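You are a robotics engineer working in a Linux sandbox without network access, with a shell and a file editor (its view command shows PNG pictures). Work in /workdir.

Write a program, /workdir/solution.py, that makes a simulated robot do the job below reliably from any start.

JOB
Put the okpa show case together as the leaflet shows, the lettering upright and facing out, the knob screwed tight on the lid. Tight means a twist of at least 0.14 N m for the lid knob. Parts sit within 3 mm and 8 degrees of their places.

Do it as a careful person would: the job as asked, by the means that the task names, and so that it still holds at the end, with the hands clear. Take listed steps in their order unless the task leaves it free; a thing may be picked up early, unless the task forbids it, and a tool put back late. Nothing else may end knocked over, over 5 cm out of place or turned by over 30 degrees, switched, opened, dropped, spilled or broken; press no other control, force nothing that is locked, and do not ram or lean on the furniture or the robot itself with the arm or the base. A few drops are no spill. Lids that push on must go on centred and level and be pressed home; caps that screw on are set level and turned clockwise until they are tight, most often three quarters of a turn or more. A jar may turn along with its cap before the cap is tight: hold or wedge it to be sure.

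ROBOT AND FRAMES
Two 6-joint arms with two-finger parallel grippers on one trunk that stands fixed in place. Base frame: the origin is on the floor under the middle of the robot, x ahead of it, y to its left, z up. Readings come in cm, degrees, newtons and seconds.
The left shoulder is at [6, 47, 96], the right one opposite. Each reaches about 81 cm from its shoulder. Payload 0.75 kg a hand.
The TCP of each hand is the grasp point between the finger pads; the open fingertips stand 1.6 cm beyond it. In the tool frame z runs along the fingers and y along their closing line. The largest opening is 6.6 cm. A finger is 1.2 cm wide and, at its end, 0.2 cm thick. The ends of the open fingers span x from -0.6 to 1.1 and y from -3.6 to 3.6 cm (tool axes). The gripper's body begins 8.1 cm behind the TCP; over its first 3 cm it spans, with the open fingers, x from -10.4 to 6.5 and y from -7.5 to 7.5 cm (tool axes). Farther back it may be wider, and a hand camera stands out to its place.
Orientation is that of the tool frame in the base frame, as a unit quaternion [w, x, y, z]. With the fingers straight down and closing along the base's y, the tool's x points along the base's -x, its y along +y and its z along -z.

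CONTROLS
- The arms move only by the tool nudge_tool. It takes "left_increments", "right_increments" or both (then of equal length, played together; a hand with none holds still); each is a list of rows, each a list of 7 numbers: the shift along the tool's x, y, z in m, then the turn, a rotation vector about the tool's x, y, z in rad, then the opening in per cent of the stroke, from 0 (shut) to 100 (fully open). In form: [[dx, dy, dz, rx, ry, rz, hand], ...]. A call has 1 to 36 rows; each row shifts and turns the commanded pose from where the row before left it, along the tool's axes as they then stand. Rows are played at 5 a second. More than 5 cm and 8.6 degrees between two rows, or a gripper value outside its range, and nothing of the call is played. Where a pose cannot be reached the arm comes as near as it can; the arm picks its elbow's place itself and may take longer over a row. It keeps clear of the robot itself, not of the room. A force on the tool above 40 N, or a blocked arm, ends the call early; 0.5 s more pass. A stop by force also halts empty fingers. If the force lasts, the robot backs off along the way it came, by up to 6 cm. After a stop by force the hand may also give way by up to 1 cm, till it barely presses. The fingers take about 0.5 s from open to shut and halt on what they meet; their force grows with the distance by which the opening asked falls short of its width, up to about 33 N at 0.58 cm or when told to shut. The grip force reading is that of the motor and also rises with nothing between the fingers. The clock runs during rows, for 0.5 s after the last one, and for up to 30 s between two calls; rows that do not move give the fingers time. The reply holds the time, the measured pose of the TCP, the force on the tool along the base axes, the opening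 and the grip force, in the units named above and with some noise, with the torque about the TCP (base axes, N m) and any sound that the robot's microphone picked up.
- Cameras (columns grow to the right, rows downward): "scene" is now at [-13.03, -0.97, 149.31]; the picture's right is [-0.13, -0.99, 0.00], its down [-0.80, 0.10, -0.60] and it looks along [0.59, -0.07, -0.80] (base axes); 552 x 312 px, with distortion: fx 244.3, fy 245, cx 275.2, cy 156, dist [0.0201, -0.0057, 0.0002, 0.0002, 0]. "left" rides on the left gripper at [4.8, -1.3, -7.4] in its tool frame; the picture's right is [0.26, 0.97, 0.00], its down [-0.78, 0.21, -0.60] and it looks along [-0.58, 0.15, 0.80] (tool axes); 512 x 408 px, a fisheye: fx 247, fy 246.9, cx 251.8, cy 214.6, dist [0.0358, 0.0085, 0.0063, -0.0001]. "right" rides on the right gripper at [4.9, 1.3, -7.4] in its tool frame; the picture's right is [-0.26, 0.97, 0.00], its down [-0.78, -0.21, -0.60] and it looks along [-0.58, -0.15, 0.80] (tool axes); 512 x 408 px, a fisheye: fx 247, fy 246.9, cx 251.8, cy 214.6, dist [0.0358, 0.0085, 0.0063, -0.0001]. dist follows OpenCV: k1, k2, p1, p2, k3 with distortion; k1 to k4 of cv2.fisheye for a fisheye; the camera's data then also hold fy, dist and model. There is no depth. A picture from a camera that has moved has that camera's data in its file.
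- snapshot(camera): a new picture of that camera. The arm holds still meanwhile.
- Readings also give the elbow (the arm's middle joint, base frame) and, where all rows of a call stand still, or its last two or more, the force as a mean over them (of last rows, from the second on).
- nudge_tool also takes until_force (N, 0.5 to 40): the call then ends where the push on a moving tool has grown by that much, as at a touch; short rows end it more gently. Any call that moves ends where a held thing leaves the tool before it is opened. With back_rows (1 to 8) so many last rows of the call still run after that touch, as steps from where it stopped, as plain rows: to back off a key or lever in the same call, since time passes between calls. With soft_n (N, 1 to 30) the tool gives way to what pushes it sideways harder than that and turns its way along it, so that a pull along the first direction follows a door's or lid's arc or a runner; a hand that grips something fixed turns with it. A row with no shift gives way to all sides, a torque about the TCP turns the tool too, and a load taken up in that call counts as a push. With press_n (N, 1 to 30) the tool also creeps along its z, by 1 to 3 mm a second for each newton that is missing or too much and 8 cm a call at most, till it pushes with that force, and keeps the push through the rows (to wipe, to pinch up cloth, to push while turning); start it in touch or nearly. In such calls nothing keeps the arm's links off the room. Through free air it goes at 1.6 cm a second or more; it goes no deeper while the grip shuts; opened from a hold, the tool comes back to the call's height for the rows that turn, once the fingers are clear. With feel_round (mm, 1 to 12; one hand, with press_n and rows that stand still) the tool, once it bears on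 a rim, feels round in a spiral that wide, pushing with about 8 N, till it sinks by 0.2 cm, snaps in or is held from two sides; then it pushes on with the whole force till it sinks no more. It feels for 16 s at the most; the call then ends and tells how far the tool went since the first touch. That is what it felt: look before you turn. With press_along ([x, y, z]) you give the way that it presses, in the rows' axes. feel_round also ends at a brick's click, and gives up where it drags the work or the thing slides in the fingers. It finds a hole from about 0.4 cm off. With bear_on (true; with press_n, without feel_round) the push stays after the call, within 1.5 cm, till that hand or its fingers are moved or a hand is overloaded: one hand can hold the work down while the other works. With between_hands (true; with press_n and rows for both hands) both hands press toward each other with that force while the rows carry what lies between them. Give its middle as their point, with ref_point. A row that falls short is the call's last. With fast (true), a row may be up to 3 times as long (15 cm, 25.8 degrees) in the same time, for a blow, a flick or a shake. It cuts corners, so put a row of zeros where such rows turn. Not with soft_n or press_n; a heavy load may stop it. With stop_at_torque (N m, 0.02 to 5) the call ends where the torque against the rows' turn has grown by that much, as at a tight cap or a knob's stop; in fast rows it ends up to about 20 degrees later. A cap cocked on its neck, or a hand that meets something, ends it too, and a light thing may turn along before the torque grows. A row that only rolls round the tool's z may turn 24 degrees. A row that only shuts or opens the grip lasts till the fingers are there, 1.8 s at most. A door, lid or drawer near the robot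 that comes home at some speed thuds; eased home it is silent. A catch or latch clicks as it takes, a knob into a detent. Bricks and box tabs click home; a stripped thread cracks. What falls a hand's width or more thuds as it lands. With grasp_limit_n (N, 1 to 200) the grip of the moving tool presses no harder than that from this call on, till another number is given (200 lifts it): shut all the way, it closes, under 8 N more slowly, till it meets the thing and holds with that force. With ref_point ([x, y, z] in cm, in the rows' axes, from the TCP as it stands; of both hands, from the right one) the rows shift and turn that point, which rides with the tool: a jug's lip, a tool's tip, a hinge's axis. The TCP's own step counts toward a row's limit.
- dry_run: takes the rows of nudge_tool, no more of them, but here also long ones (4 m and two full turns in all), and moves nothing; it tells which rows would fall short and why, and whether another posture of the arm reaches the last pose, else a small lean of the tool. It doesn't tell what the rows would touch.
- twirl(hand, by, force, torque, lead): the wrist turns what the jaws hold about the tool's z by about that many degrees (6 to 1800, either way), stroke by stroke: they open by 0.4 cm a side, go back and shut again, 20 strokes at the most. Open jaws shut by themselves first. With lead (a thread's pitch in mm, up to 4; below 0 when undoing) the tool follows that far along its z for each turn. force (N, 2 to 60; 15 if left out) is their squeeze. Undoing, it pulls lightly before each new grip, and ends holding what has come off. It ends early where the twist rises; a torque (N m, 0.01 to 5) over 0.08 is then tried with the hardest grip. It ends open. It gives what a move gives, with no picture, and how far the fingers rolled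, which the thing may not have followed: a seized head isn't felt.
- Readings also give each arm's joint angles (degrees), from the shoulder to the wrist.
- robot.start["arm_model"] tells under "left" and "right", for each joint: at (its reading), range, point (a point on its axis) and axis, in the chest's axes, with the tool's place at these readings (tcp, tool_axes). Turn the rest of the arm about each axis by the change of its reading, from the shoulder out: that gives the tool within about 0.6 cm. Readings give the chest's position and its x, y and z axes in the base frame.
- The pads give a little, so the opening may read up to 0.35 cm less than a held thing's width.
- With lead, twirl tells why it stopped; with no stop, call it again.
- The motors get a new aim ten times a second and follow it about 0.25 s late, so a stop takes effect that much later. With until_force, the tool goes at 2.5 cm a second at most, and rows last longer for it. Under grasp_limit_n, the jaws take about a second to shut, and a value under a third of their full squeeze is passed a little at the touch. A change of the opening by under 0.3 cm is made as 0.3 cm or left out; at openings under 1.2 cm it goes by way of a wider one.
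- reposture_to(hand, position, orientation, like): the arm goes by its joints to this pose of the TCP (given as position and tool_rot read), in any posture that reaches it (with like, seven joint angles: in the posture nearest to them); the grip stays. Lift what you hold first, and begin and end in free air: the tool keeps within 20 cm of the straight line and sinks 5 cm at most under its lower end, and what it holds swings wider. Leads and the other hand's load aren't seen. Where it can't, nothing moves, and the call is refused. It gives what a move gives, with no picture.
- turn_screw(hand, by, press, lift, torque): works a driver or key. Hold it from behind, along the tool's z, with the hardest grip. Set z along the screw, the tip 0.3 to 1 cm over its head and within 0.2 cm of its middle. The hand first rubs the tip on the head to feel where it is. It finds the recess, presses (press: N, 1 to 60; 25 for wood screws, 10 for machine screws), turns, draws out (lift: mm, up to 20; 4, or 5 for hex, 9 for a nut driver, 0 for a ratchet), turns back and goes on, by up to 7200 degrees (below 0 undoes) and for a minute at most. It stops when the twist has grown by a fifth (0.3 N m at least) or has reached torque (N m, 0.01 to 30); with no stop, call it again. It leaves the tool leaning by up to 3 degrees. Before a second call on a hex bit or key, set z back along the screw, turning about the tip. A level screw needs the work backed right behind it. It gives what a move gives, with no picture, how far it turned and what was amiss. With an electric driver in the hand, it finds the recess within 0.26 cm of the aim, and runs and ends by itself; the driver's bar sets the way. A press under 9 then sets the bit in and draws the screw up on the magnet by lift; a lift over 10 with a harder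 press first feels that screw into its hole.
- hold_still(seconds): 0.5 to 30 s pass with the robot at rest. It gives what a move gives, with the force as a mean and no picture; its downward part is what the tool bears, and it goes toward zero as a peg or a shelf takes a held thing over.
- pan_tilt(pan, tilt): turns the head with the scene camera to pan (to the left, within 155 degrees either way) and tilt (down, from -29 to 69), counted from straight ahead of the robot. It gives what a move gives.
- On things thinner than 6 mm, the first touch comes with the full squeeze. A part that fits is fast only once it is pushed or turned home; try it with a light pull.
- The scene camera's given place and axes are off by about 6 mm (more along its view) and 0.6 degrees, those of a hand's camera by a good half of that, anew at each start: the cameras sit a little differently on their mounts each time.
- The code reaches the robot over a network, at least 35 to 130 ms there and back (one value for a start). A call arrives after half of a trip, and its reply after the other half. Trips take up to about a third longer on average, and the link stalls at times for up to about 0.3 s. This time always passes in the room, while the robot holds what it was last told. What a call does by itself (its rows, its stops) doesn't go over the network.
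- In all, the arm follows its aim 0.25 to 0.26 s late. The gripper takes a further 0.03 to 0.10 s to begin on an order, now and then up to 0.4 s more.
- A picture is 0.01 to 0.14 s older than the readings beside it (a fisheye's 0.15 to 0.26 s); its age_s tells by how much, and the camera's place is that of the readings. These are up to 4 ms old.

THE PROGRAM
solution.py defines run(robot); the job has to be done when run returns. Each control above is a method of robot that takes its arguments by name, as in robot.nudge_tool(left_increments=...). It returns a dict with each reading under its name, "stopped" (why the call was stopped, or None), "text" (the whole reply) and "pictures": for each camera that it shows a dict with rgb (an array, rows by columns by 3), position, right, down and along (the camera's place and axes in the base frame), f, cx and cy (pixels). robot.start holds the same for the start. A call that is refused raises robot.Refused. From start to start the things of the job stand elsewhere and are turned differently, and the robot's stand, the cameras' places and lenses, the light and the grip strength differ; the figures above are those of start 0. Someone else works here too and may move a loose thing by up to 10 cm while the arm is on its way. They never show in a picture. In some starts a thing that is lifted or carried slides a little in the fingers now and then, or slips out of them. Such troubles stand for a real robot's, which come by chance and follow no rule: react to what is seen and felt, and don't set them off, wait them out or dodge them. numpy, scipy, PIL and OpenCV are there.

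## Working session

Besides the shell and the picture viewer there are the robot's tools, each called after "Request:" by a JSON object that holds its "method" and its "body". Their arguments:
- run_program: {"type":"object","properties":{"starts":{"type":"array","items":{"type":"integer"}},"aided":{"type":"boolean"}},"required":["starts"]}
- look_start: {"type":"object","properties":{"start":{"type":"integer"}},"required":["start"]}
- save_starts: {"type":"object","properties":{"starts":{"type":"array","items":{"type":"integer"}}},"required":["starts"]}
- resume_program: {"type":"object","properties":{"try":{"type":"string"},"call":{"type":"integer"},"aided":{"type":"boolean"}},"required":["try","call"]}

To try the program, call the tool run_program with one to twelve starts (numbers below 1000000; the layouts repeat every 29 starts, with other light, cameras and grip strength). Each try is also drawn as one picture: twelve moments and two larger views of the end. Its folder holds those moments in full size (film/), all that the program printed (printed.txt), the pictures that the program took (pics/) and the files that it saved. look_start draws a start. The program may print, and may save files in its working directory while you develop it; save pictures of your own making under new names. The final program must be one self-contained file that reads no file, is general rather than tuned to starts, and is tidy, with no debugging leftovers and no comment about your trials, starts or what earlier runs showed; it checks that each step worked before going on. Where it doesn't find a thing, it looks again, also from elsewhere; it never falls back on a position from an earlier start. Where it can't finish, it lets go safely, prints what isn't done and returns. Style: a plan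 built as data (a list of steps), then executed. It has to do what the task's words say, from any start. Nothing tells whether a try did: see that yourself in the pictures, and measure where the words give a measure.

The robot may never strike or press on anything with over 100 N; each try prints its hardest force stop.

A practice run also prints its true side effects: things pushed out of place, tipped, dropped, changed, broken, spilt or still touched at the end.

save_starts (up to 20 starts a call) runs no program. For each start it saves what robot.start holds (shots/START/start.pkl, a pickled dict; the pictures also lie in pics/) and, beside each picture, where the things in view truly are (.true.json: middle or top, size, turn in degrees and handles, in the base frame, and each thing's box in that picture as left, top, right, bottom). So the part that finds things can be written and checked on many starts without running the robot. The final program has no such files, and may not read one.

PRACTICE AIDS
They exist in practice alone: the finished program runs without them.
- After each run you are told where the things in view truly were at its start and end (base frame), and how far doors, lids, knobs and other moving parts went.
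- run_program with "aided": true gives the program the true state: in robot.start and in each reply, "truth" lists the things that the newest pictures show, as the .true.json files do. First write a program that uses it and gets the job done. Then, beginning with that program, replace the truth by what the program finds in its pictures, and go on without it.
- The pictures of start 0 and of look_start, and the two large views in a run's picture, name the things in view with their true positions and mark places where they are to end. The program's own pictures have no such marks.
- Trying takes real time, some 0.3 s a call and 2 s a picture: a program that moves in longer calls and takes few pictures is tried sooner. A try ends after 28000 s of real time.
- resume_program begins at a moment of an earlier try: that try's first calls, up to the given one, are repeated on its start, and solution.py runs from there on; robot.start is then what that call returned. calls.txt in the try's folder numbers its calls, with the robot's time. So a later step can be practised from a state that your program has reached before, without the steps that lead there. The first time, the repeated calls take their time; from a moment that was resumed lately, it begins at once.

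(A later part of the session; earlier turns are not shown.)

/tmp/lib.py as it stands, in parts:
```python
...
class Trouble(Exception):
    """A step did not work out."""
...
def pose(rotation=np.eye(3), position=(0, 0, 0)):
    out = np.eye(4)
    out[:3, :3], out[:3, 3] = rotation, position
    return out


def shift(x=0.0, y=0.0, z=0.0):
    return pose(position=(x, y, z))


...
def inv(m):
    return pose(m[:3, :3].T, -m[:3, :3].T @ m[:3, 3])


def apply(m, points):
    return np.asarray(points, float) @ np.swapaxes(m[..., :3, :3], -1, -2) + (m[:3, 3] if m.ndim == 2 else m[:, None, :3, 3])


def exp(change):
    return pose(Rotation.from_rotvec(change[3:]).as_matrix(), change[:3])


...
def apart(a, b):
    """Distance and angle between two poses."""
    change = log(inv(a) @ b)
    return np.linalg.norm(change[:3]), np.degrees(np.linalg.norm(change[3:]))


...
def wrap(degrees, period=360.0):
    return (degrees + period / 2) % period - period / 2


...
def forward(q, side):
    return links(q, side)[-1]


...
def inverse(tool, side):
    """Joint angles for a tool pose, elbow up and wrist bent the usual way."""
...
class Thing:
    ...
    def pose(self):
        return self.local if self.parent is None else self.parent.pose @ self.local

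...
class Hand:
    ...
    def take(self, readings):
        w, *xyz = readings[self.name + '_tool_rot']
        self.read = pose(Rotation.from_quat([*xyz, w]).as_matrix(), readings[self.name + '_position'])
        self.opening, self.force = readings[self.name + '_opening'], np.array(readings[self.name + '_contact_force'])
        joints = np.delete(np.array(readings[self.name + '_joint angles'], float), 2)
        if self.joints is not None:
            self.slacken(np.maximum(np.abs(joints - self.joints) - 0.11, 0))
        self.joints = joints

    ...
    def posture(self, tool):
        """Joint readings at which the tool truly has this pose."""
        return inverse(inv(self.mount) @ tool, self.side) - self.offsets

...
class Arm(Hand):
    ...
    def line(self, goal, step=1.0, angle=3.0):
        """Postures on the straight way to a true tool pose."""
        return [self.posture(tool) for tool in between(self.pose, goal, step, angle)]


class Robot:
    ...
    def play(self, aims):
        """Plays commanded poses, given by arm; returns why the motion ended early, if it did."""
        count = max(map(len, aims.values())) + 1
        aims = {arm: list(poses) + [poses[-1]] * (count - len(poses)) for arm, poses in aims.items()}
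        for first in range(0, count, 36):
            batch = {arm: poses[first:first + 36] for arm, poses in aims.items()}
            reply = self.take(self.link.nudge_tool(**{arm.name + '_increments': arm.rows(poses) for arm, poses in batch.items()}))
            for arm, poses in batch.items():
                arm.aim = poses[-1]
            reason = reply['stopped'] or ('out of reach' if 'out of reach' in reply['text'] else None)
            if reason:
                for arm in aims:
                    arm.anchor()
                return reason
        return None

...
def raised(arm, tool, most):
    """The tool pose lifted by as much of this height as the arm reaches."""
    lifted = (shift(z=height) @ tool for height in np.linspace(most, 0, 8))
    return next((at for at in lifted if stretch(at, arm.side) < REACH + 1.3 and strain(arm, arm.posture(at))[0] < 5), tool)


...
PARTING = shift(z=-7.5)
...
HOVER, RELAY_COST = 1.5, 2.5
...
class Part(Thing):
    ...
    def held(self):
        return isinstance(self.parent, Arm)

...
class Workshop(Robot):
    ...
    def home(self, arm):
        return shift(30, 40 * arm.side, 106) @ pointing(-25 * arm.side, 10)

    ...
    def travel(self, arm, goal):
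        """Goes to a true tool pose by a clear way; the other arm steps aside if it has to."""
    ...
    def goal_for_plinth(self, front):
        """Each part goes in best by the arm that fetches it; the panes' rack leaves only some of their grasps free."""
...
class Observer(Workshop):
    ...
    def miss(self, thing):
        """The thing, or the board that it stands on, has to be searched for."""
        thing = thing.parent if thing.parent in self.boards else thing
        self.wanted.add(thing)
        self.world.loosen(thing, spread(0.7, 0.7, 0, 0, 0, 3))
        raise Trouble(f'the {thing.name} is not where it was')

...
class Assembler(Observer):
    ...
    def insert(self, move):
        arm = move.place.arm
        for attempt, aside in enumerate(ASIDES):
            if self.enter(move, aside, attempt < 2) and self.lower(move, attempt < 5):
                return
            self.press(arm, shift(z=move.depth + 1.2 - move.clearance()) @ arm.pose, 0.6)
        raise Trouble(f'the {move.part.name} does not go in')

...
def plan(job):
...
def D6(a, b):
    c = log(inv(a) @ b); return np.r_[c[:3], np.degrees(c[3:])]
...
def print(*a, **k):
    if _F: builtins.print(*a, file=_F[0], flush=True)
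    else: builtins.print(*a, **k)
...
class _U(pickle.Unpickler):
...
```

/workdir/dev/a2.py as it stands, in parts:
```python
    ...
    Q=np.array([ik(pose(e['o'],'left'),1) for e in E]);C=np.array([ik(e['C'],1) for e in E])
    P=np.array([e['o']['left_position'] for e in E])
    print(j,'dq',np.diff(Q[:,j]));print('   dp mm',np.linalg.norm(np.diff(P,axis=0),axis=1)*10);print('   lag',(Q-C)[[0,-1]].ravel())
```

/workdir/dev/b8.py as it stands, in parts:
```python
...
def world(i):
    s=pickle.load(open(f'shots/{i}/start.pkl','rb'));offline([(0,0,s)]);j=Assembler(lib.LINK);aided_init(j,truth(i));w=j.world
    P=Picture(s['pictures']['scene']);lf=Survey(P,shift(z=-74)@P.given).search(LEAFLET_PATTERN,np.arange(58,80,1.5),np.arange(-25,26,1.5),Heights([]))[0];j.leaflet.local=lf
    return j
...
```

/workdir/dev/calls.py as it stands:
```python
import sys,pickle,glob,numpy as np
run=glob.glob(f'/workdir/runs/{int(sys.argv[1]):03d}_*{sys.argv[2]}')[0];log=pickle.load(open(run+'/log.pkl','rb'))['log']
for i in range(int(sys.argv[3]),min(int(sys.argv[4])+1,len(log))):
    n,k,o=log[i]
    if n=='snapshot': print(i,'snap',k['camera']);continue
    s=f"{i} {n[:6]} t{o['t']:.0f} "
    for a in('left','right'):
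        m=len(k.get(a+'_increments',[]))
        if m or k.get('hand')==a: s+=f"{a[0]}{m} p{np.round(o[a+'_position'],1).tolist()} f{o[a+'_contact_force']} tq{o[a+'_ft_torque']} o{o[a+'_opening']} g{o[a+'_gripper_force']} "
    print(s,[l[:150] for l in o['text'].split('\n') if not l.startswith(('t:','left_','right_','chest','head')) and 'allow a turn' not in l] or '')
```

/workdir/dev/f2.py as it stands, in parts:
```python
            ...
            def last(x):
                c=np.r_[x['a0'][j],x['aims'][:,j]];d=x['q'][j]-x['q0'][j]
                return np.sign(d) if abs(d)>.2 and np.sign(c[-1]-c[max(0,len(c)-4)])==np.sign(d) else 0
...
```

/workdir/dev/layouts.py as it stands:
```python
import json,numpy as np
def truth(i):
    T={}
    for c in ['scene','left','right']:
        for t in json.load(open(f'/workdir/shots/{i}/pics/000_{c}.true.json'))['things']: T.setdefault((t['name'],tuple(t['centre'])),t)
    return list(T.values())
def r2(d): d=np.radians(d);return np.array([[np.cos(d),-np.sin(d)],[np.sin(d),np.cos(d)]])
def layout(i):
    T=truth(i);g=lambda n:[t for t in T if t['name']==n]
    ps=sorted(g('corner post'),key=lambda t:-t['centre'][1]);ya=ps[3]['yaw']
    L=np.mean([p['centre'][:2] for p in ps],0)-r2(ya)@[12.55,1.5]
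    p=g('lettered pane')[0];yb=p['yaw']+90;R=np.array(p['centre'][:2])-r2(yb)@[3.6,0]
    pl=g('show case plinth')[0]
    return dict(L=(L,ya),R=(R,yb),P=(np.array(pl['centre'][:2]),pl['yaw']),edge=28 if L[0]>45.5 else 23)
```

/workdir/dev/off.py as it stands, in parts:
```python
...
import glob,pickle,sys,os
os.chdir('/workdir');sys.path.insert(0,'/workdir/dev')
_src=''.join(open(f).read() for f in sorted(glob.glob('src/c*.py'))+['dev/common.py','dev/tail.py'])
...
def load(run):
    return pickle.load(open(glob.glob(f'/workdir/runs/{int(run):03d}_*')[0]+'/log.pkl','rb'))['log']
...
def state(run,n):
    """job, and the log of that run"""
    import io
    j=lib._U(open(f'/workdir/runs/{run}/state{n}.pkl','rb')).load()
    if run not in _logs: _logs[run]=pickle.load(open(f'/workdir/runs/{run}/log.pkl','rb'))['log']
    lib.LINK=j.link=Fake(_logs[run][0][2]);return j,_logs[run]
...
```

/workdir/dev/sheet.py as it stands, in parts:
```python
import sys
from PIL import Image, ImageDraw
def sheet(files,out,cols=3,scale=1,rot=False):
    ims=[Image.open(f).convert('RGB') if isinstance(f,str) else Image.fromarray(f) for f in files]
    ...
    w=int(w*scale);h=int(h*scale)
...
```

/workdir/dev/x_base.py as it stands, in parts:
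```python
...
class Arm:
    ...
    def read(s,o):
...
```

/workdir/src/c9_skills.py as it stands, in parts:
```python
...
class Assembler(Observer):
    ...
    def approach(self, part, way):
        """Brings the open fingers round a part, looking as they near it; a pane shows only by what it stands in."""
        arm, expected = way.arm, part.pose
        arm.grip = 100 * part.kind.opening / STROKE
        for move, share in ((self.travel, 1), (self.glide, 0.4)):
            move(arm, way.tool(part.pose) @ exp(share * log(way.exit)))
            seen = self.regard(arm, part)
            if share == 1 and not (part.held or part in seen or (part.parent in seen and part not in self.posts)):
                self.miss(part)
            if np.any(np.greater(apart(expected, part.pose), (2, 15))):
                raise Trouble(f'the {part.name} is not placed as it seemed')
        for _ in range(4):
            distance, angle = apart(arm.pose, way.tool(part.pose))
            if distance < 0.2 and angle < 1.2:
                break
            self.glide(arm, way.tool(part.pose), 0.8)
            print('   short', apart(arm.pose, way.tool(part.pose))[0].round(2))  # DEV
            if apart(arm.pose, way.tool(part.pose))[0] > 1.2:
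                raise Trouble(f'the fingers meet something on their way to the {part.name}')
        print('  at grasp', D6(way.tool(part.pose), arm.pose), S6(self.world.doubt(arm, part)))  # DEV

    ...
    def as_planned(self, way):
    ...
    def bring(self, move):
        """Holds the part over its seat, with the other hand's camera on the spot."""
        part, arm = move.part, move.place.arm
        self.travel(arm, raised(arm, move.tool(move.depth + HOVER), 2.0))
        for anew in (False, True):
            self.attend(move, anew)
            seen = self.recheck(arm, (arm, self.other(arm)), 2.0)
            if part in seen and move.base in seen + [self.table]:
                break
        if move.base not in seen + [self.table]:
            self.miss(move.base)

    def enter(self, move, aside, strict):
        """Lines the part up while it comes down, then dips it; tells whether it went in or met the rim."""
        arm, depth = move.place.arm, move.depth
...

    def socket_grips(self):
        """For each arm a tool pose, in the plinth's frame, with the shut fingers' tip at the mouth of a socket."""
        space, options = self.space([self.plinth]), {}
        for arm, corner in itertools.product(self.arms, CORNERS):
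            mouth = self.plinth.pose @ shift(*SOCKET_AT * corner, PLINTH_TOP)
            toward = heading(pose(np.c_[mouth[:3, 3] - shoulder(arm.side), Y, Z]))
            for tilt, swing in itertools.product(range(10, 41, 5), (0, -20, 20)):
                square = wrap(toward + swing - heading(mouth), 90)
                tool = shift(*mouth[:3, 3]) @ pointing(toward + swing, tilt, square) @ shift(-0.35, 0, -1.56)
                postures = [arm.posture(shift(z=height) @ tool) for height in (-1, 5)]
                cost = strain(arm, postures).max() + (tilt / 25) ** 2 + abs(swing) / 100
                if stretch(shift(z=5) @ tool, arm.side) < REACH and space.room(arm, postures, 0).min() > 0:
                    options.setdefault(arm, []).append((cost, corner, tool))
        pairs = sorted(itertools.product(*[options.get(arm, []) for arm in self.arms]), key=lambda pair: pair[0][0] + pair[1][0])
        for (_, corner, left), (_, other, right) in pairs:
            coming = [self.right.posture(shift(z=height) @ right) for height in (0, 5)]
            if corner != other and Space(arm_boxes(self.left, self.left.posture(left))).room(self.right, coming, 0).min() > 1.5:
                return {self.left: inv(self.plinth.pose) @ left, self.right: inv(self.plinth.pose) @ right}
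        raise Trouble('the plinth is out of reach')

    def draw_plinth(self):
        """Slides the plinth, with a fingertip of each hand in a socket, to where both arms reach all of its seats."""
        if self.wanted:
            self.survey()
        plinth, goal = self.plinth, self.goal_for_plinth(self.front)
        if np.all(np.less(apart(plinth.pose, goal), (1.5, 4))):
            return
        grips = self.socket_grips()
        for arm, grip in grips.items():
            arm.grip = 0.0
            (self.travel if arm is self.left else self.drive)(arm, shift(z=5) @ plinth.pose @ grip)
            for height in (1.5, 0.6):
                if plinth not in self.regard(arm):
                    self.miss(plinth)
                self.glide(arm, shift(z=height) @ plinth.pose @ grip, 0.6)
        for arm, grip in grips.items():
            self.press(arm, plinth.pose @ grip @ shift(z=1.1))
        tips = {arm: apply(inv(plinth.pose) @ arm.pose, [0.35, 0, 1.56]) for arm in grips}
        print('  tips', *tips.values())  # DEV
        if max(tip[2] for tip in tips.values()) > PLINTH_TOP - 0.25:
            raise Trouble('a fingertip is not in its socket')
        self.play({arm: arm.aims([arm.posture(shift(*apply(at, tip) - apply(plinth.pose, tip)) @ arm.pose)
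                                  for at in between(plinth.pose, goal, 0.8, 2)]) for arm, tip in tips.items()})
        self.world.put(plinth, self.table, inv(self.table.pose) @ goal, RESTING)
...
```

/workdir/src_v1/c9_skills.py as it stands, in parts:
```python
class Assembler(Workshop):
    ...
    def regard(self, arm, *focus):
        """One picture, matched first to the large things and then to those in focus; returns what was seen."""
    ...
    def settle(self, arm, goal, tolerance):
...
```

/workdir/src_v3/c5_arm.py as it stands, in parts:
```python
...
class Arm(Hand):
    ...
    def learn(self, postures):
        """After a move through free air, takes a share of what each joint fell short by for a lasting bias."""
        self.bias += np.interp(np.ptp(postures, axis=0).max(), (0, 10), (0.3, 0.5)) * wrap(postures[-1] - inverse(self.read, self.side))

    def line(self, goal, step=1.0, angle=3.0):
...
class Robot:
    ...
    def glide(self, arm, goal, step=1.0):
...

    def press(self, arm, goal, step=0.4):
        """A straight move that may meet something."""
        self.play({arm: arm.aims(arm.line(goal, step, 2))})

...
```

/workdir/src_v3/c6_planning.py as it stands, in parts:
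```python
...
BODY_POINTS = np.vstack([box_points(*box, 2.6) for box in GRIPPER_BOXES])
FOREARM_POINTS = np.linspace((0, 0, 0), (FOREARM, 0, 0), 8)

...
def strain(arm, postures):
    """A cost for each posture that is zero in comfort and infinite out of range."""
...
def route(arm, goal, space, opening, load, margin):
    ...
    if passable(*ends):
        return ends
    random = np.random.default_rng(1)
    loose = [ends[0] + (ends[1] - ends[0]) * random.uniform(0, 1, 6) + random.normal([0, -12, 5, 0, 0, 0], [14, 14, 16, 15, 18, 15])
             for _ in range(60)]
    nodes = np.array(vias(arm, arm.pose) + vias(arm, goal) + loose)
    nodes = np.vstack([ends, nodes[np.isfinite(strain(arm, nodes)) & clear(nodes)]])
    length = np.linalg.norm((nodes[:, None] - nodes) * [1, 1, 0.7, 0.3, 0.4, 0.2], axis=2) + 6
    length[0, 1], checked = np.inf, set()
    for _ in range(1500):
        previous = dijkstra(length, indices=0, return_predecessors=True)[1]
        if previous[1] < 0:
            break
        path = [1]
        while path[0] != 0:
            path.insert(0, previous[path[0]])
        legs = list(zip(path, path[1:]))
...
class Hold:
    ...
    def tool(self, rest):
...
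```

View /workdir/pics/a.png

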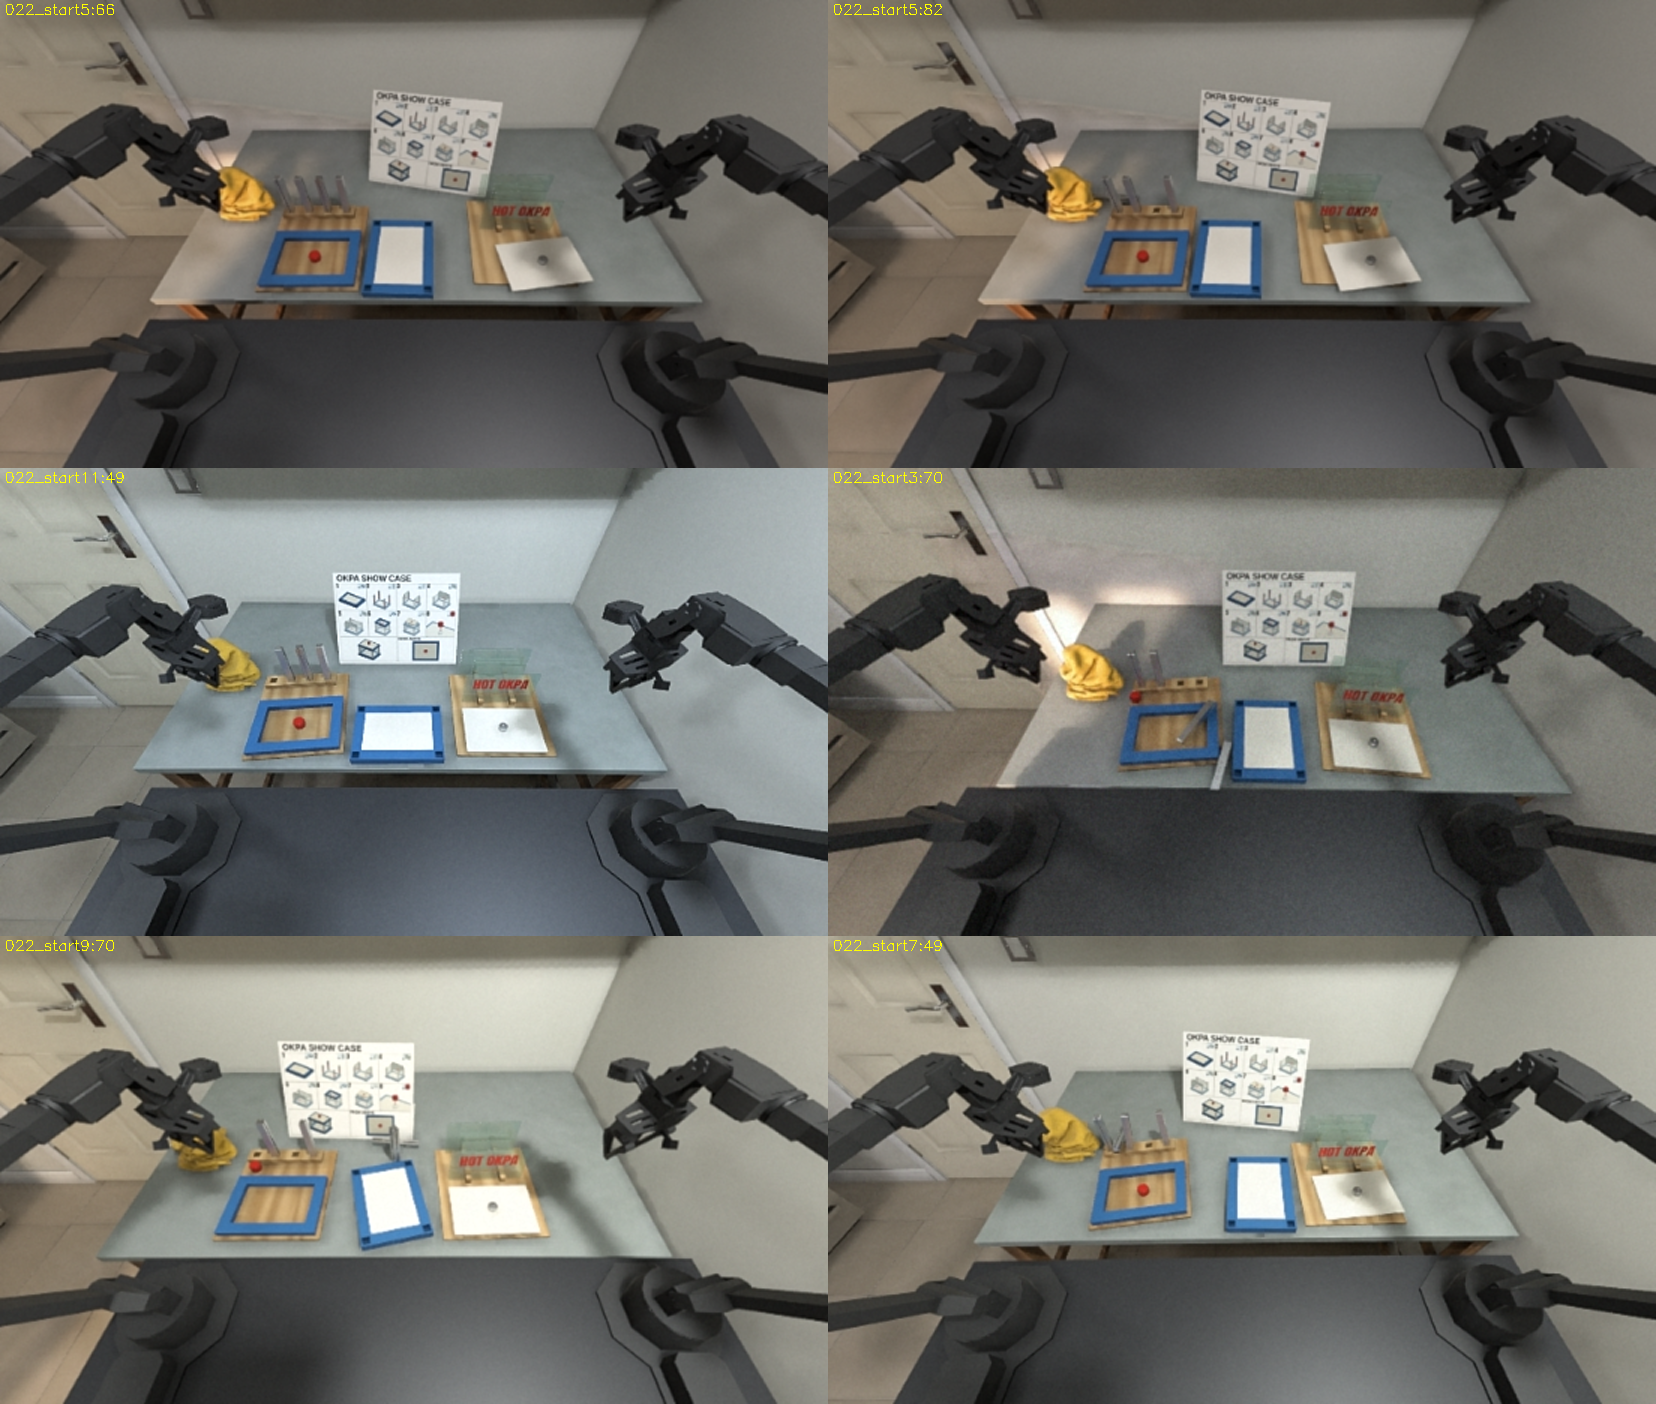

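```bash
cd /workdir && export OMP_NUM_THREADS=1 && cat > dev/s2.py <<'E'
import sys;sys.path.insert(0,'/workdir/dev')
from off import *
img=np.full((1100,1500,3),255,np.uint8);col={'post':(200,0,0),'pane':(0,150,0),'other':(0,0,220)};S={k:[] for k in col}
for f in sorted(glob.glob(f'runs/{sys.argv[1]}_*/log.pkl')):
    log=pickle.load(open(f,'rb'))['log'];last=log[0][2]
    for n,(c,k,o) in enumerate(log[:560]):
        if c=='nudge_tool':
            for side in('left','right'):
                rows=k.get(side+'_increments')
                w=last[side+'_opening']
                if rows and rows[0][6]==0 and .15<w<3.7 and abs(o[side+'_opening']-w)<.1:
                    kind='pane' if w<.4 else 'post' if abs(w-1.93)<.1 else 'other'
                    T=pose(Rotation.from_quat(np.roll(last[side+'_tool_rot'],-1)).as_matrix(),last[side+'_position']);P=[T[:3,3]]
                    for r in rows: T=T@exp(np.r_[np.array(r[:3])*100,r[3:6]]);P.append(T[:3,3])
                    P=np.array(P);S[kind].append(np.c_[P[1:],np.linalg.norm(np.diff(P,axis=0),axis=1)])
                    oy={'post':0,'pane':360,'other':720}[kind]
                    cv2.polylines(img,[np.int32(np.c_[420-P[:,1]*6,oy+350-(P[:,0]-20)*6])],False,col[kind]);cv2.polylines(img,[np.int32(np.c_[900+(P[:,0]-20)*8,oy+350-(P[:,2]-74)*6])],False,col[kind])
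        if 'left_position' in o: last=o
for oy in(0,360,720):
    for x in(20,30,40,50,60,70): cv2.line(img,(60,oy+350-(x-20)*6),(780,oy+350-(x-20)*6),(200,200,200));cv2.putText(img,str(x),(20,oy+350-(x-20)*6),0,.4,(0,0,0));cv2.putText(img,str(x),(900+(x-20)*8,oy+358),0,.4,(0,0,0))
    for z in(74,90,100,110,120): cv2.line(img,(880,oy+350-(z-74)*6),(1400,oy+350-(z-74)*6),(200,200,200));cv2.putText(img,str(z),(850,oy+350-(z-74)*6),0,.4,(0,0,0))
cv2.imwrite('pics/a.png',img)
for k,v in S.items():
    v=np.vstack(v);w=v[:,3];print(k,'rows',len(v),'cm',w.sum().round(),'x>62: time %.2f dist %.2f'%((v[:,0]>62).mean(),w[v[:,0]>62].sum()/w.sum()),'x<30: %.2f %.2f'%((v[:,0]<30).mean(),w[v[:,0]<30].sum()/w.sum()),'z>103 %.2f %.2f'%((v[:,2]>103).mean(),w[v[:,2]>103].sum()/w.sum()))
E
python3 dev/s2.py 017
```

```text
post rows 3690 cm 3574.0 x>62: time 0.10 dist 0.16 x<30: 0.17 0.09 z>103 0.04 0.05
pane rows 5968 cm 4671.0 x>62: time 0.02 dist 0.02 x<30: 0.09 0.06 z>103 0.25 0.40
other rows 1760 cm 1695.0 x>62: time 0.00 dist 0.00 x<30: 0.08 0.05 z>103 0.04 0.07
```

View /workdir/pics/a.png

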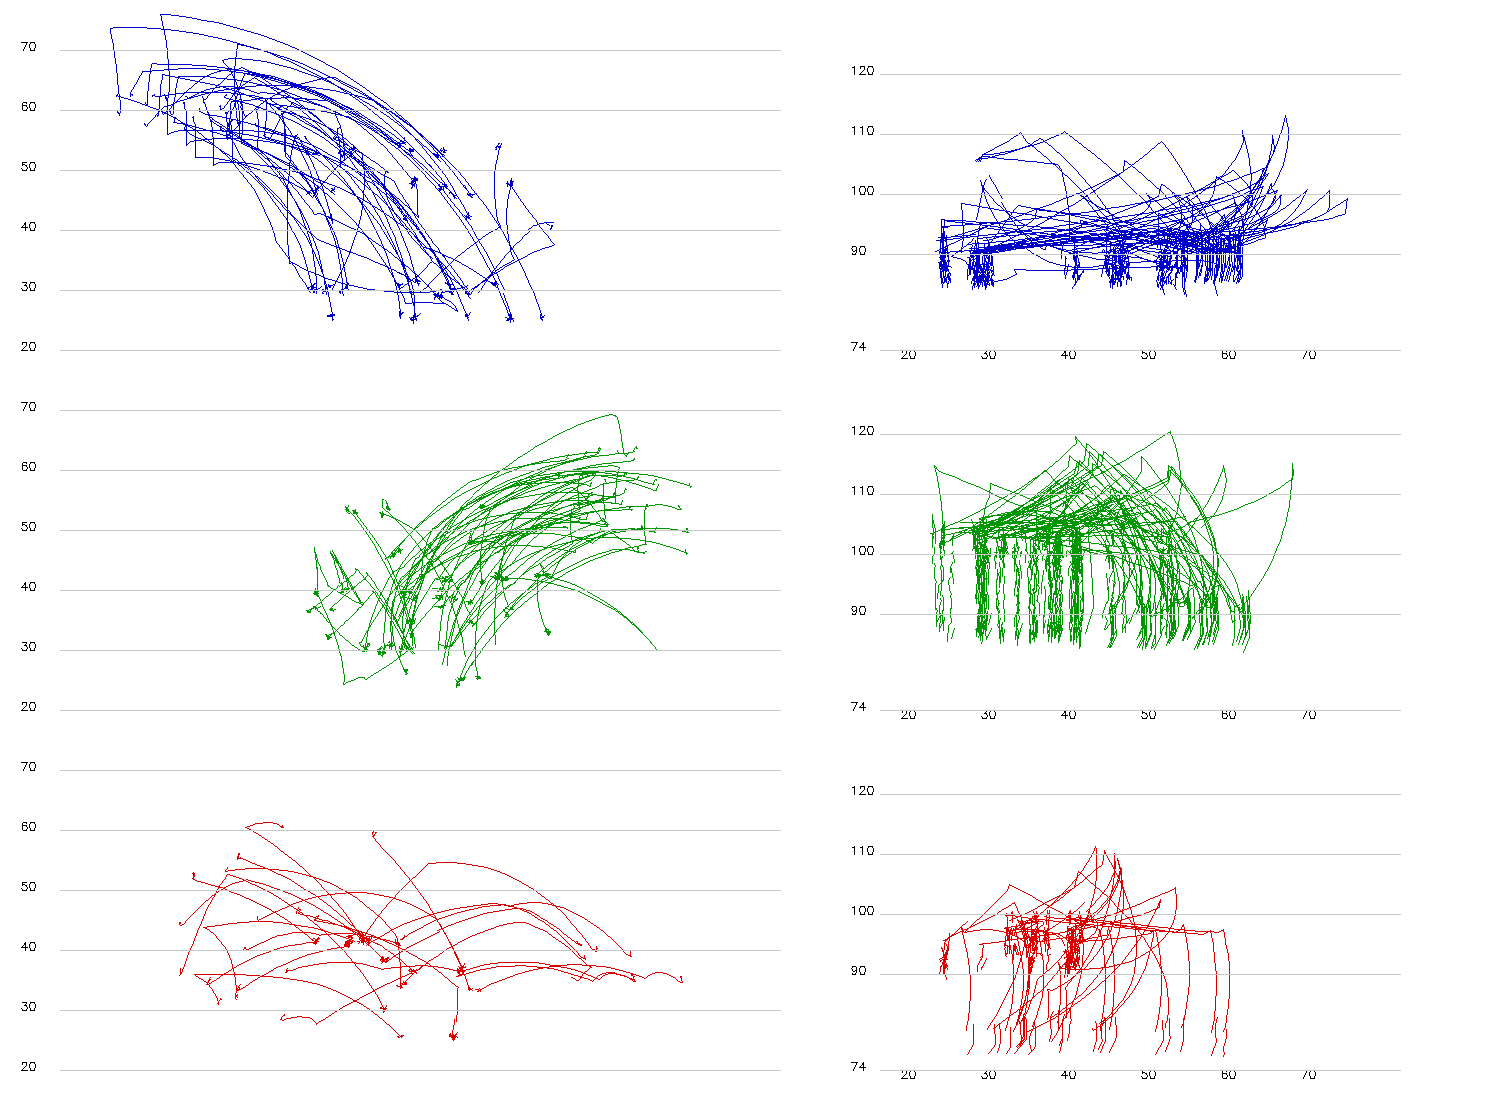

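```bash
cd /workdir && export OMP_NUM_THREADS=1 && sed -n '/at grasp \[ 0.29/,$p' runs/022_start1/dev.txt | cut -c1-250 | head -20; python3 dev/calls.py 22 start1 72 88 | cut -c1-260; python3 - <<'E'
import sys;sys.path.insert(0,'/workdir/dev')
from off import *
j,log=state('022_start1',82);a=j.right
print(a.bias,a.joints,a.offsets,D6(a.read,a.aim),inverse(a.read,-1),inverse(a.aim,-1))
E
```

```text
  at grasp [ 0.29  0.1  -0.06 -0.14  0.44 -0.2 ] [0.12 0.16 0.16 0.28 0.2  0.47]
  in hand moved [ 0.08  0.01 -0.03 -1.53 -0.37 -1.22] [0.06 0.03 0.13 0.2  0.23 0.3 ] 1.95
   wide 75 l post JUMP 0.90 [   0.18    0.06   -0.28    0.35    0.21 -179.73]
  in hand moved [ -0.46  -0.04   0.2  115.72  -1.12 137.6 ] [0.27 0.03 0.19 0.44 0.53 0.54] 1.95
   wide 81 r post JUMP 0.88 [ -0.03   0.15   0.01   0.03  -0.84 179.74]
  in hand moved [ -0.22  -0.05   0.27 115.17  -1.12 138.07] [0.05 0.02 0.07 0.26 0.32 0.38] 1.91
stand post 1 in the plinth: row 1 steps farther than a row can; nothing moved
TROUBLE 82 ['fit', 'carry_out', 'insert', 'enter', 'glide', 'dropping', 'follow', 'play', 'f', 'call', '_answer']
post          cost 0.0 seat [11.5 -8. ] | r tilt 40 at [ 0.   0.2 12.2] c0.0 c0.0 d0
stand post 1 in the plinth: row 1 steps farther than a row can; nothing moved
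TROUBLE 83 ['fit', 'carry_out', 'bring', 'travel', 'drive', 'dropping', 'follow', 'play', 'f', 'call', '_answer']
post          cost 0.0 seat [11.5 -8. ] | r tilt 40 at [ 0.   0.2 12.2] c0.0 c0.0 d0
stand post 1 in the plinth: row 1 steps farther than a row can; nothing moved
TROUBLE 84 ['fit', 'carry_out', 'bring', 'travel', 'drive', 'dropping', 'follow', 'play', 'f', 'call', '_answer']
72 nudge_ t146 r27 p[47.4, -15.6, 91.5] f[-0.9, -0.5, -0.3] tq[0.12, 0.03, -0.02] o1.95 g29.1  
73 nudge_ t151 l20 p[49.0, -4.3, 87.8] f[-5.4, 3.9, -0.3] tq[0.07, 0.0, 0.0] o6.59 g0.1  
74 snap right
75 snap left
76 nudge_ t162 r36 p[47.4, -15.4, 90.5] f[-2.3, -3.3, -0.3] tq[0.02, 0.04, 0.08] o1.91 g29.3  
77 nudge_ t169 r36 p[47.4, -15.1, 90.3] f[-3.5, -3.3, -0.7] tq[0.01, -0.04, 0.02] o1.91 g28.9  
78 nudge_ t177 r36 p[47.5, -15.1, 90.2] f[-2.2, -2.8, -0.7] tq[0.0, 0.03, 0.06] o1.91 g29.0  
79 nudge_ t185 r36 p[47.5, -15.1, 90.2] f[-2.5, -1.4, -0.5] tq[0.0, -0.02, 0.08] o1.91 g29.0  
80 nudge_ t187 r7 p[47.5, -15.1, 90.2] f[-1.1, -1.6, 0.1] tq[0.03, 0.03, 0.01] o1.91 g28.6  
81 snap right
82 snap left
83 hold_s t192  
84 hold_s t194  
85 hold_s t196  
[ -9.99  11.11 -20.48  30.52  17.85  52.73] [ 48.9  48.   51.6 -31.3  95.  116.5] [ 1.33  0.01  0.23 -5.2   0.63 -2.59] [-1.1  -2.48 -0.37 72.57  0.15 89.76] [ 48.93  47.99  51.47 -31.32  95.2  116.54] [  28.7    68.1    12.84   29.33  129.72 -138.55]
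```

```bash
cd /workdir && python3 dev/calls.py 22 start5 14 44 | cut -c1-260; python3 dev/lv.py runs/022_start5 3 1 -o 15 17 22 30 32 37
```

```text
14 nudge_ t24 l10 p[35.9, 10.1, 83.5] f[-1.6, 3.0, 1.2] tq[0.06, 0.01, -0.03] o0.0 g20.2  
15 snap left
16 nudge_ t26 l8 p[36.0, 10.1, 79.7] f[-0.2, -1.1, 2.0] tq[0.05, 0.02, 0.0] o0.0 g20.4  
17 snap left
18 nudge_ t28 l3 p[36.1, 10.0, 79.0] f[-2.3, 2.3, 0.7] tq[0.04, 0.06, 0.03] o0.0 g20.5  
19 nudge_ t30 r11 p[53.1, -12.0, 83.0] f[-6.1, -3.8, 0.0] tq[0.02, -0.05, -0.03] o0.0 g20.4  
20 snap right
21 nudge_ t33 r7 p[53.3, -12.5, 79.5] f[0.5, 0.3, 1.8] tq[-0.04, 0.03, -0.05] o0.0 g20.1  
22 snap right
23 nudge_ t34 r3 p[53.3, -12.7, 78.5] f[-0.2, 0.1, 0.6] tq[-0.01, 0.02, 0.03] o0.0 g20.5  
24 nudge_ t36 l6 p[36.2, 9.7, 78.4] f[-6.5, 9.0, 19.5] tq[0.19, 0.14, 0.02] o0.0 g20.3  
25 nudge_ t38 r5 p[53.6, -12.2, 77.2] f[-2.4, -2.1, 0.7] tq[-0.03, 0.05, 0.05] o0.0 g20.1  
26 hold_s t39  
27 nudge_ t42 l9 p[35.9, 9.9, 84.2] f[-0.5, -0.3, -1.4] tq[-0.02, 0.0, 0.0] o0.0 g20.2  
28 nudge_ t44 r9 p[53.3, -12.7, 83.2] f[0.9, 0.1, -2.1] tq[-0.01, -0.05, 0.03] o0.0 g20.1  
29 nudge_ t47 l4 p[35.9, 9.9, 83.3] f[-0.5, 0.1, 1.4] tq[-0.02, 0.05, 0.0] o0.0 g20.9  
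30 snap left
31 nudge_ t49 l7 p[36.1, 9.9, 79.9] f[0.8, -1.1, 1.3] tq[-0.02, 0.02, -0.01] o0.0 g20.3  
32 snap left
33 nudge_ t51 l3 p[36.0, 10.0, 79.1] f[1.1, -1.1, 1.0] tq[0.04, 0.05, -0.06] o0.0 g20.3  
34 nudge_ t52 r4 p[53.3, -12.4, 83.1] f[-5.8, -4.1, 0.3] tq[0.07, -0.04, 0.02] o0.0 g20.2  
35 snap right
36 nudge_ t55 r7 p[53.3, -12.6, 79.7] f[1.5, 0.7, 0.7] tq[-0.01, 0.05, 0.0] o0.0 g20.2  
37 snap right
38 nudge_ t56 r3 p[53.2, -12.6, 78.7] f[0.1, -0.8, 1.9] tq[-0.01, 0.04, 0.04] o0.0 g20.6  
39 nudge_ t58 l6 p[36.0, 9.8, 77.6] f[-4.0, 6.0, 5.4] tq[0.01, -0.03, 0.07] o0.0 g20.4  
40 nudge_ t60 r6 p[53.5, -12.4, 77.2] f[-4.9, -2.3, 1.9] tq[-0.05, 0.06, -0.02] o0.0 g20.0  
41 nudge_ t62 l11 p[31.6, 12.7, 77.8] f[5.3, -4.6, -2.4] tq[0.0, -0.01, 0.01] o0.0 g19.8 r11 p[53.5, -5.9, 77.4] f[-4.6, -4.7, 2.3] tq[-0.05, 0.02, 0.05] o0.0 g19.9  ['right hand out of reach, approached as far as the arm can: row 8 (row 8: joint 2 at its end 
42 nudge_ t64 l7 p[30.8, 13.1, 84.0] f[-0.3, 0.5, -2.3] tq[-0.05, 0.01, 0.0] o0.0 g20.4 r7 p[52.8, -5.9, 82.7] f[0.2, 0.3, -3.0] tq[0.05, 0.0, 0.0] o0.0 g20.2  
43 snap left
44 snap right
```

View /workdir/pics/a.png

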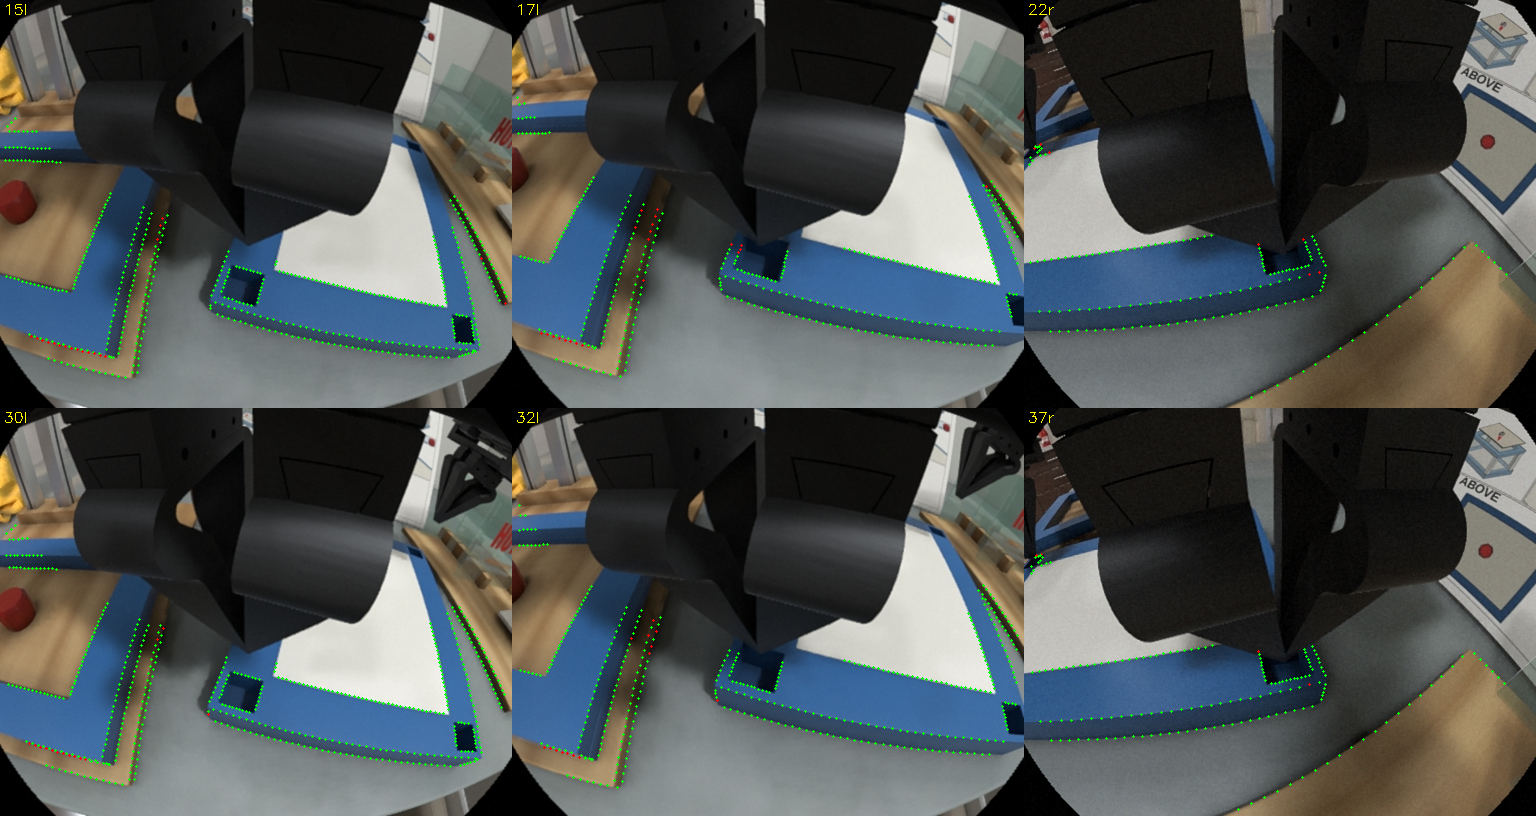

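```bash
cd /workdir && cat dev/b8.py; python3 - <<'E'
def sub(f,a,b):
    s=open(f).read();assert s.count(a)==1,(f,a,s.count(a));open(f,'w').write(s.replace(a,b))
sub('src/c5_arm.py','''        self.bias += np.interp(np.ptp(postures, axis=0).max(), (0, 10), (0.3, 0.5)) * wrap(postures[-1] - inverse(self.read, self.side))
''','''        short = np.clip(wrap(postures[-1] - inverse(self.read, self.side)), -3, 3)
        self.bias = np.clip(self.bias + np.interp(np.ptp(postures, axis=0).max(), (0, 10), (0.3, 0.5)) * short, -4, 4)
''')
sub('src/c5_arm.py','''    def press(self, arm''','''    def settle(self, arm, goal):
        """Glides to a true tool pose, and again while the arm comes to rest beside it."""
        for _ in range(4):
            distance, angle = apart(arm.pose, goal)
            if distance < 0.2 and angle < 1.2:
                break
            self.glide(arm, goal, 0.8)
            if apart(arm.pose, goal)[0] > 1.2:
                raise Trouble(f'the {arm.name} hand meets something on its way')

    def press(self, arm''')
f='src/c9_skills.py'
s=open(f).read();a=s.index("        for _ in range(4):\n            distance, angle = apart(arm.pose, way.tool");b=s.index("        print('  at grasp'")
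open(f,'w').write(s[:a]+"        self.settle(arm, way.tool(part.pose))\n"+s[b:])
sub(f,'''            self.miss(move.base)

''','''            self.miss(move.base)
        self.as_planned(move.place)

''')
sub(f,'''    def socket_grips(self):
        """For each arm a tool pose, in the plinth's frame, with the shut fingers' tip at the mouth of a socket."""
''','''    def socket_grips(self, goal):
        """For each arm a tool pose, in the plinth's frame, with the shut fingers' tip square in the mouth of a socket."""
''')
sub(f,'''                cost = strain(arm, postures).max() + (tilt / 25) ** 2 + abs(swing) / 100
''','''                arrival = arm.posture(shift(*apply(goal @ inv(self.plinth.pose), mouth[:3, 3]) - mouth[:3, 3] - Z) @ tool)
                cost = strain(arm, postures).max() + min(strain(arm, arrival)[0], 6) + (tilt / 25) ** 2 + abs(swing) / 100
''')
sub(f,'grips = self.socket_grips()','grips = self.socket_grips(goal)')
sub(f,'''            for height in (1.5, 0.6):
                if plinth not in self.regard(arm):
                    self.miss(plinth)
                self.glide(arm, shift(z=height) @ plinth.pose @ grip, 0.6)
''','''            for move, back in ((self.glide, 2.0), (self.settle, 0.6)):
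                if plinth not in self.regard(arm):
                    self.miss(plinth)
                move(arm, plinth.pose @ grip @ shift(z=-back))
''')
sub('src/c6_planning.py','''    length[0, 1], checked''','''    if load is not None:
        length += np.maximum(forward(nodes, arm.side)[:, :3, 3] - end_places.max(0), 0) @ DETOUR_COST
    length[0, 1], checked''')
sub('src/c6_planning.py','''FOREARM_POINTS = np''','''DETOUR_COST = np.array([8.0, 0.0, 1.5])
FOREARM_POINTS = np''')
E
python3 - <<'E'
import sys;sys.path.insert(0,'/workdir/dev')
from off import *
import glob
B=[]
for f in glob.glob('runs/017_*/state*.pkl'):
    j=lib._U(open(f,'rb')).load();B+=[a.bias for a in j.arms]
print(np.percentile(np.abs(B),[50,95,99,100],axis=0))
E
```

```text
"""offline planner per layout"""
import sys,time;sys.path.insert(0,'/workdir/dev')
from off import *
from layouts import truth,layout
def world(i):
    s=pickle.load(open(f'shots/{i}/start.pkl','rb'));offline([(0,0,s)]);j=Assembler(lib.LINK);aided_init(j,truth(i));w=j.world
    P=Picture(s['pictures']['scene']);lf=Survey(P,shift(z=-74)@P.given).search(LEAFLET_PATTERN,np.arange(58,80,1.5),np.arange(-25,26,1.5),Heights([]))[0];j.leaflet.local=lf
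    return j
if __name__=='__main__':
  for i in map(int,sys.argv[1:]):
    t0=time.time();j=world(i)
    g=j.goal_for_plinth(layout(i)['edge']-.7+.7*(layout(i)['edge']<25));print('==',i,P6(j.leaflet.pose)[[0,1,5]],P6(g)[[0,1,5]],end=' ');j.plinth.local=inv(j.table.pose)@g
    j.survey=lambda:None
    def carry(t):
        if os.environ.get('V'): print('\n  ',describe(t),end='')
        else: print('%s%.1f%s%s'%(t.part.name[0],t.cost,'R' if t.relay is not None else '','!' if 'pane' in t.part.name and min(t.pick.grasp[2,3],t.place.grasp[2,3])>10.5 else ''),end=' ')
    j.carry_out=carry
    for st in plan(j)[2:-1]:
        try: st.action(*st.arguments)
        except Trouble as e: print('NONE',str(e)[:40],end=' ')
    H=j.holds(j.knob.kind,upright(j.knob.kind.grasps),j.knob.pose,0,j.space([j.knob]))
    print('screw',{a.name[0]:round(float(min([h.cost for k,h in H.items() if k[0] is a],default=99)),1) for a in j.arms},' t %.0f'%(time.time()-t0),flush=True)
[[0.1  0.16 0.28 0.16 0.18 0.16]
 [0.57 0.76 1.27 0.64 0.77 0.75]
 [0.85 1.39 1.88 1.04 1.11 1.33]
 [1.6  1.96 3.21 1.4  1.41 3.78]]
```

```bash
cd /workdir && export OMP_NUM_THREADS=1 && cat > dev/b9.py <<'E'
"""offline carry routes"""
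import sys,time;sys.path.insert(0,'/workdir/dev')
from b8 import *
lib.DETOUR_COST=np.array(eval(sys.argv[1]));OUT=[]
def put(arm,q): arm.joints=np.array(q);arm.read=forward(arm.joints,arm.side)
for i in map(int,sys.argv[2:]):
    j=world(i);g=j.goal_for_plinth(layout(i)['edge']-.7+.7*(layout(i)['edge']<25));j.plinth.local=inv(j.table.pose)@g
    j.survey=lambda:[put(a,a.posture(j.home(a))) for a in j.arms]
    def follow(paths):
        for a,P in paths.items():
            if a.held:
                T=forward(np.array(P),a.side)@a.held.local;OUT.append((i,a.held.name,apply(T,[[0,0,a.held.shape.boxes[0][1][2]/2]])[:,0]))
            put(a,P[-1])
    j.follow=follow
    def carry(t):
        p,a=t.part,t.pick.arm;put(a,a.posture(raised(a,shift(z=p.rise+1)@t.pick.tool(p.pose),2.5)));p.parent,p.local,a.held,a.opening=a,inv(t.pick.grasp),p,p.kind.width
        try:
            if t.relay is not None:
                j.travel(a,t.relay@t.pick.grasp);b=t.place.arm;put(b,b.posture(t.relay@t.place.grasp));put(a,a.posture(a.pose@PARTING));a.held=None;a=b;p.parent,p.local,a.held,a.opening=a,inv(t.place.grasp),p,p.kind.width
            j.travel(a,raised(a,t.tool(t.depth+HOVER),2))
        except Trouble as e: print(i,p.name,e)
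        a.held=None;a.opening=6.6
    j.carry_out=carry
    for st in plan(j)[2:10]:
        try: st.action(*st.arguments)
        except Trouble as e: print('NONE',str(e)[:40],end=' ')
for k in('post','pane'):
    P=[p for i,n,p in OUT if k in n];A=np.vstack(P)
    print(k,len(P),'rows',len(A),'cm %.0f'%sum(np.linalg.norm(np.diff(p,axis=0),axis=1).sum() for p in P),'x>62 %.2f x>66 %.2f x<31 %.2f'%((A[:,0]>62).mean(),(A[:,0]>66).mean(),(A[:,0]<31).mean()),'z',np.percentile(A[:,2],[50,75,95]))
pickle.dump(OUT,open('/tmp/routes%s.pkl'%sys.argv[1],'wb'))
E
(time python3 dev/b9.py "[0,0,0]" 1 3 5 7 9 11 > /tmp/a.txt 2>&1 &) ; python3 dev/b9.py "[8,0,1.5]" 1 3 5 7 9 11; sleep 5; cat /tmp/a.txt
```

```text
post 27 rows 755 cm 1218 x>62 0.00 x>66 0.00 x<31 0.10 z [ 90.76  92.59 102.11]
pane 29 rows 845 cm 1260 x>62 0.02 x>66 0.00 x<31 0.02 z [ 99.9  101.93 107.8 ]
post 27 rows 789 cm 1368 x>62 0.15 x>66 0.07 x<31 0.10 z [ 91.04  95.04 103.66]
pane 29 rows 837 cm 1313 x>62 0.02 x>66 0.00 x<31 0.02 z [100.63 103.84 111.2 ]
real	3m6.675s
user	3m1.024s
sys	0m1.208s
```

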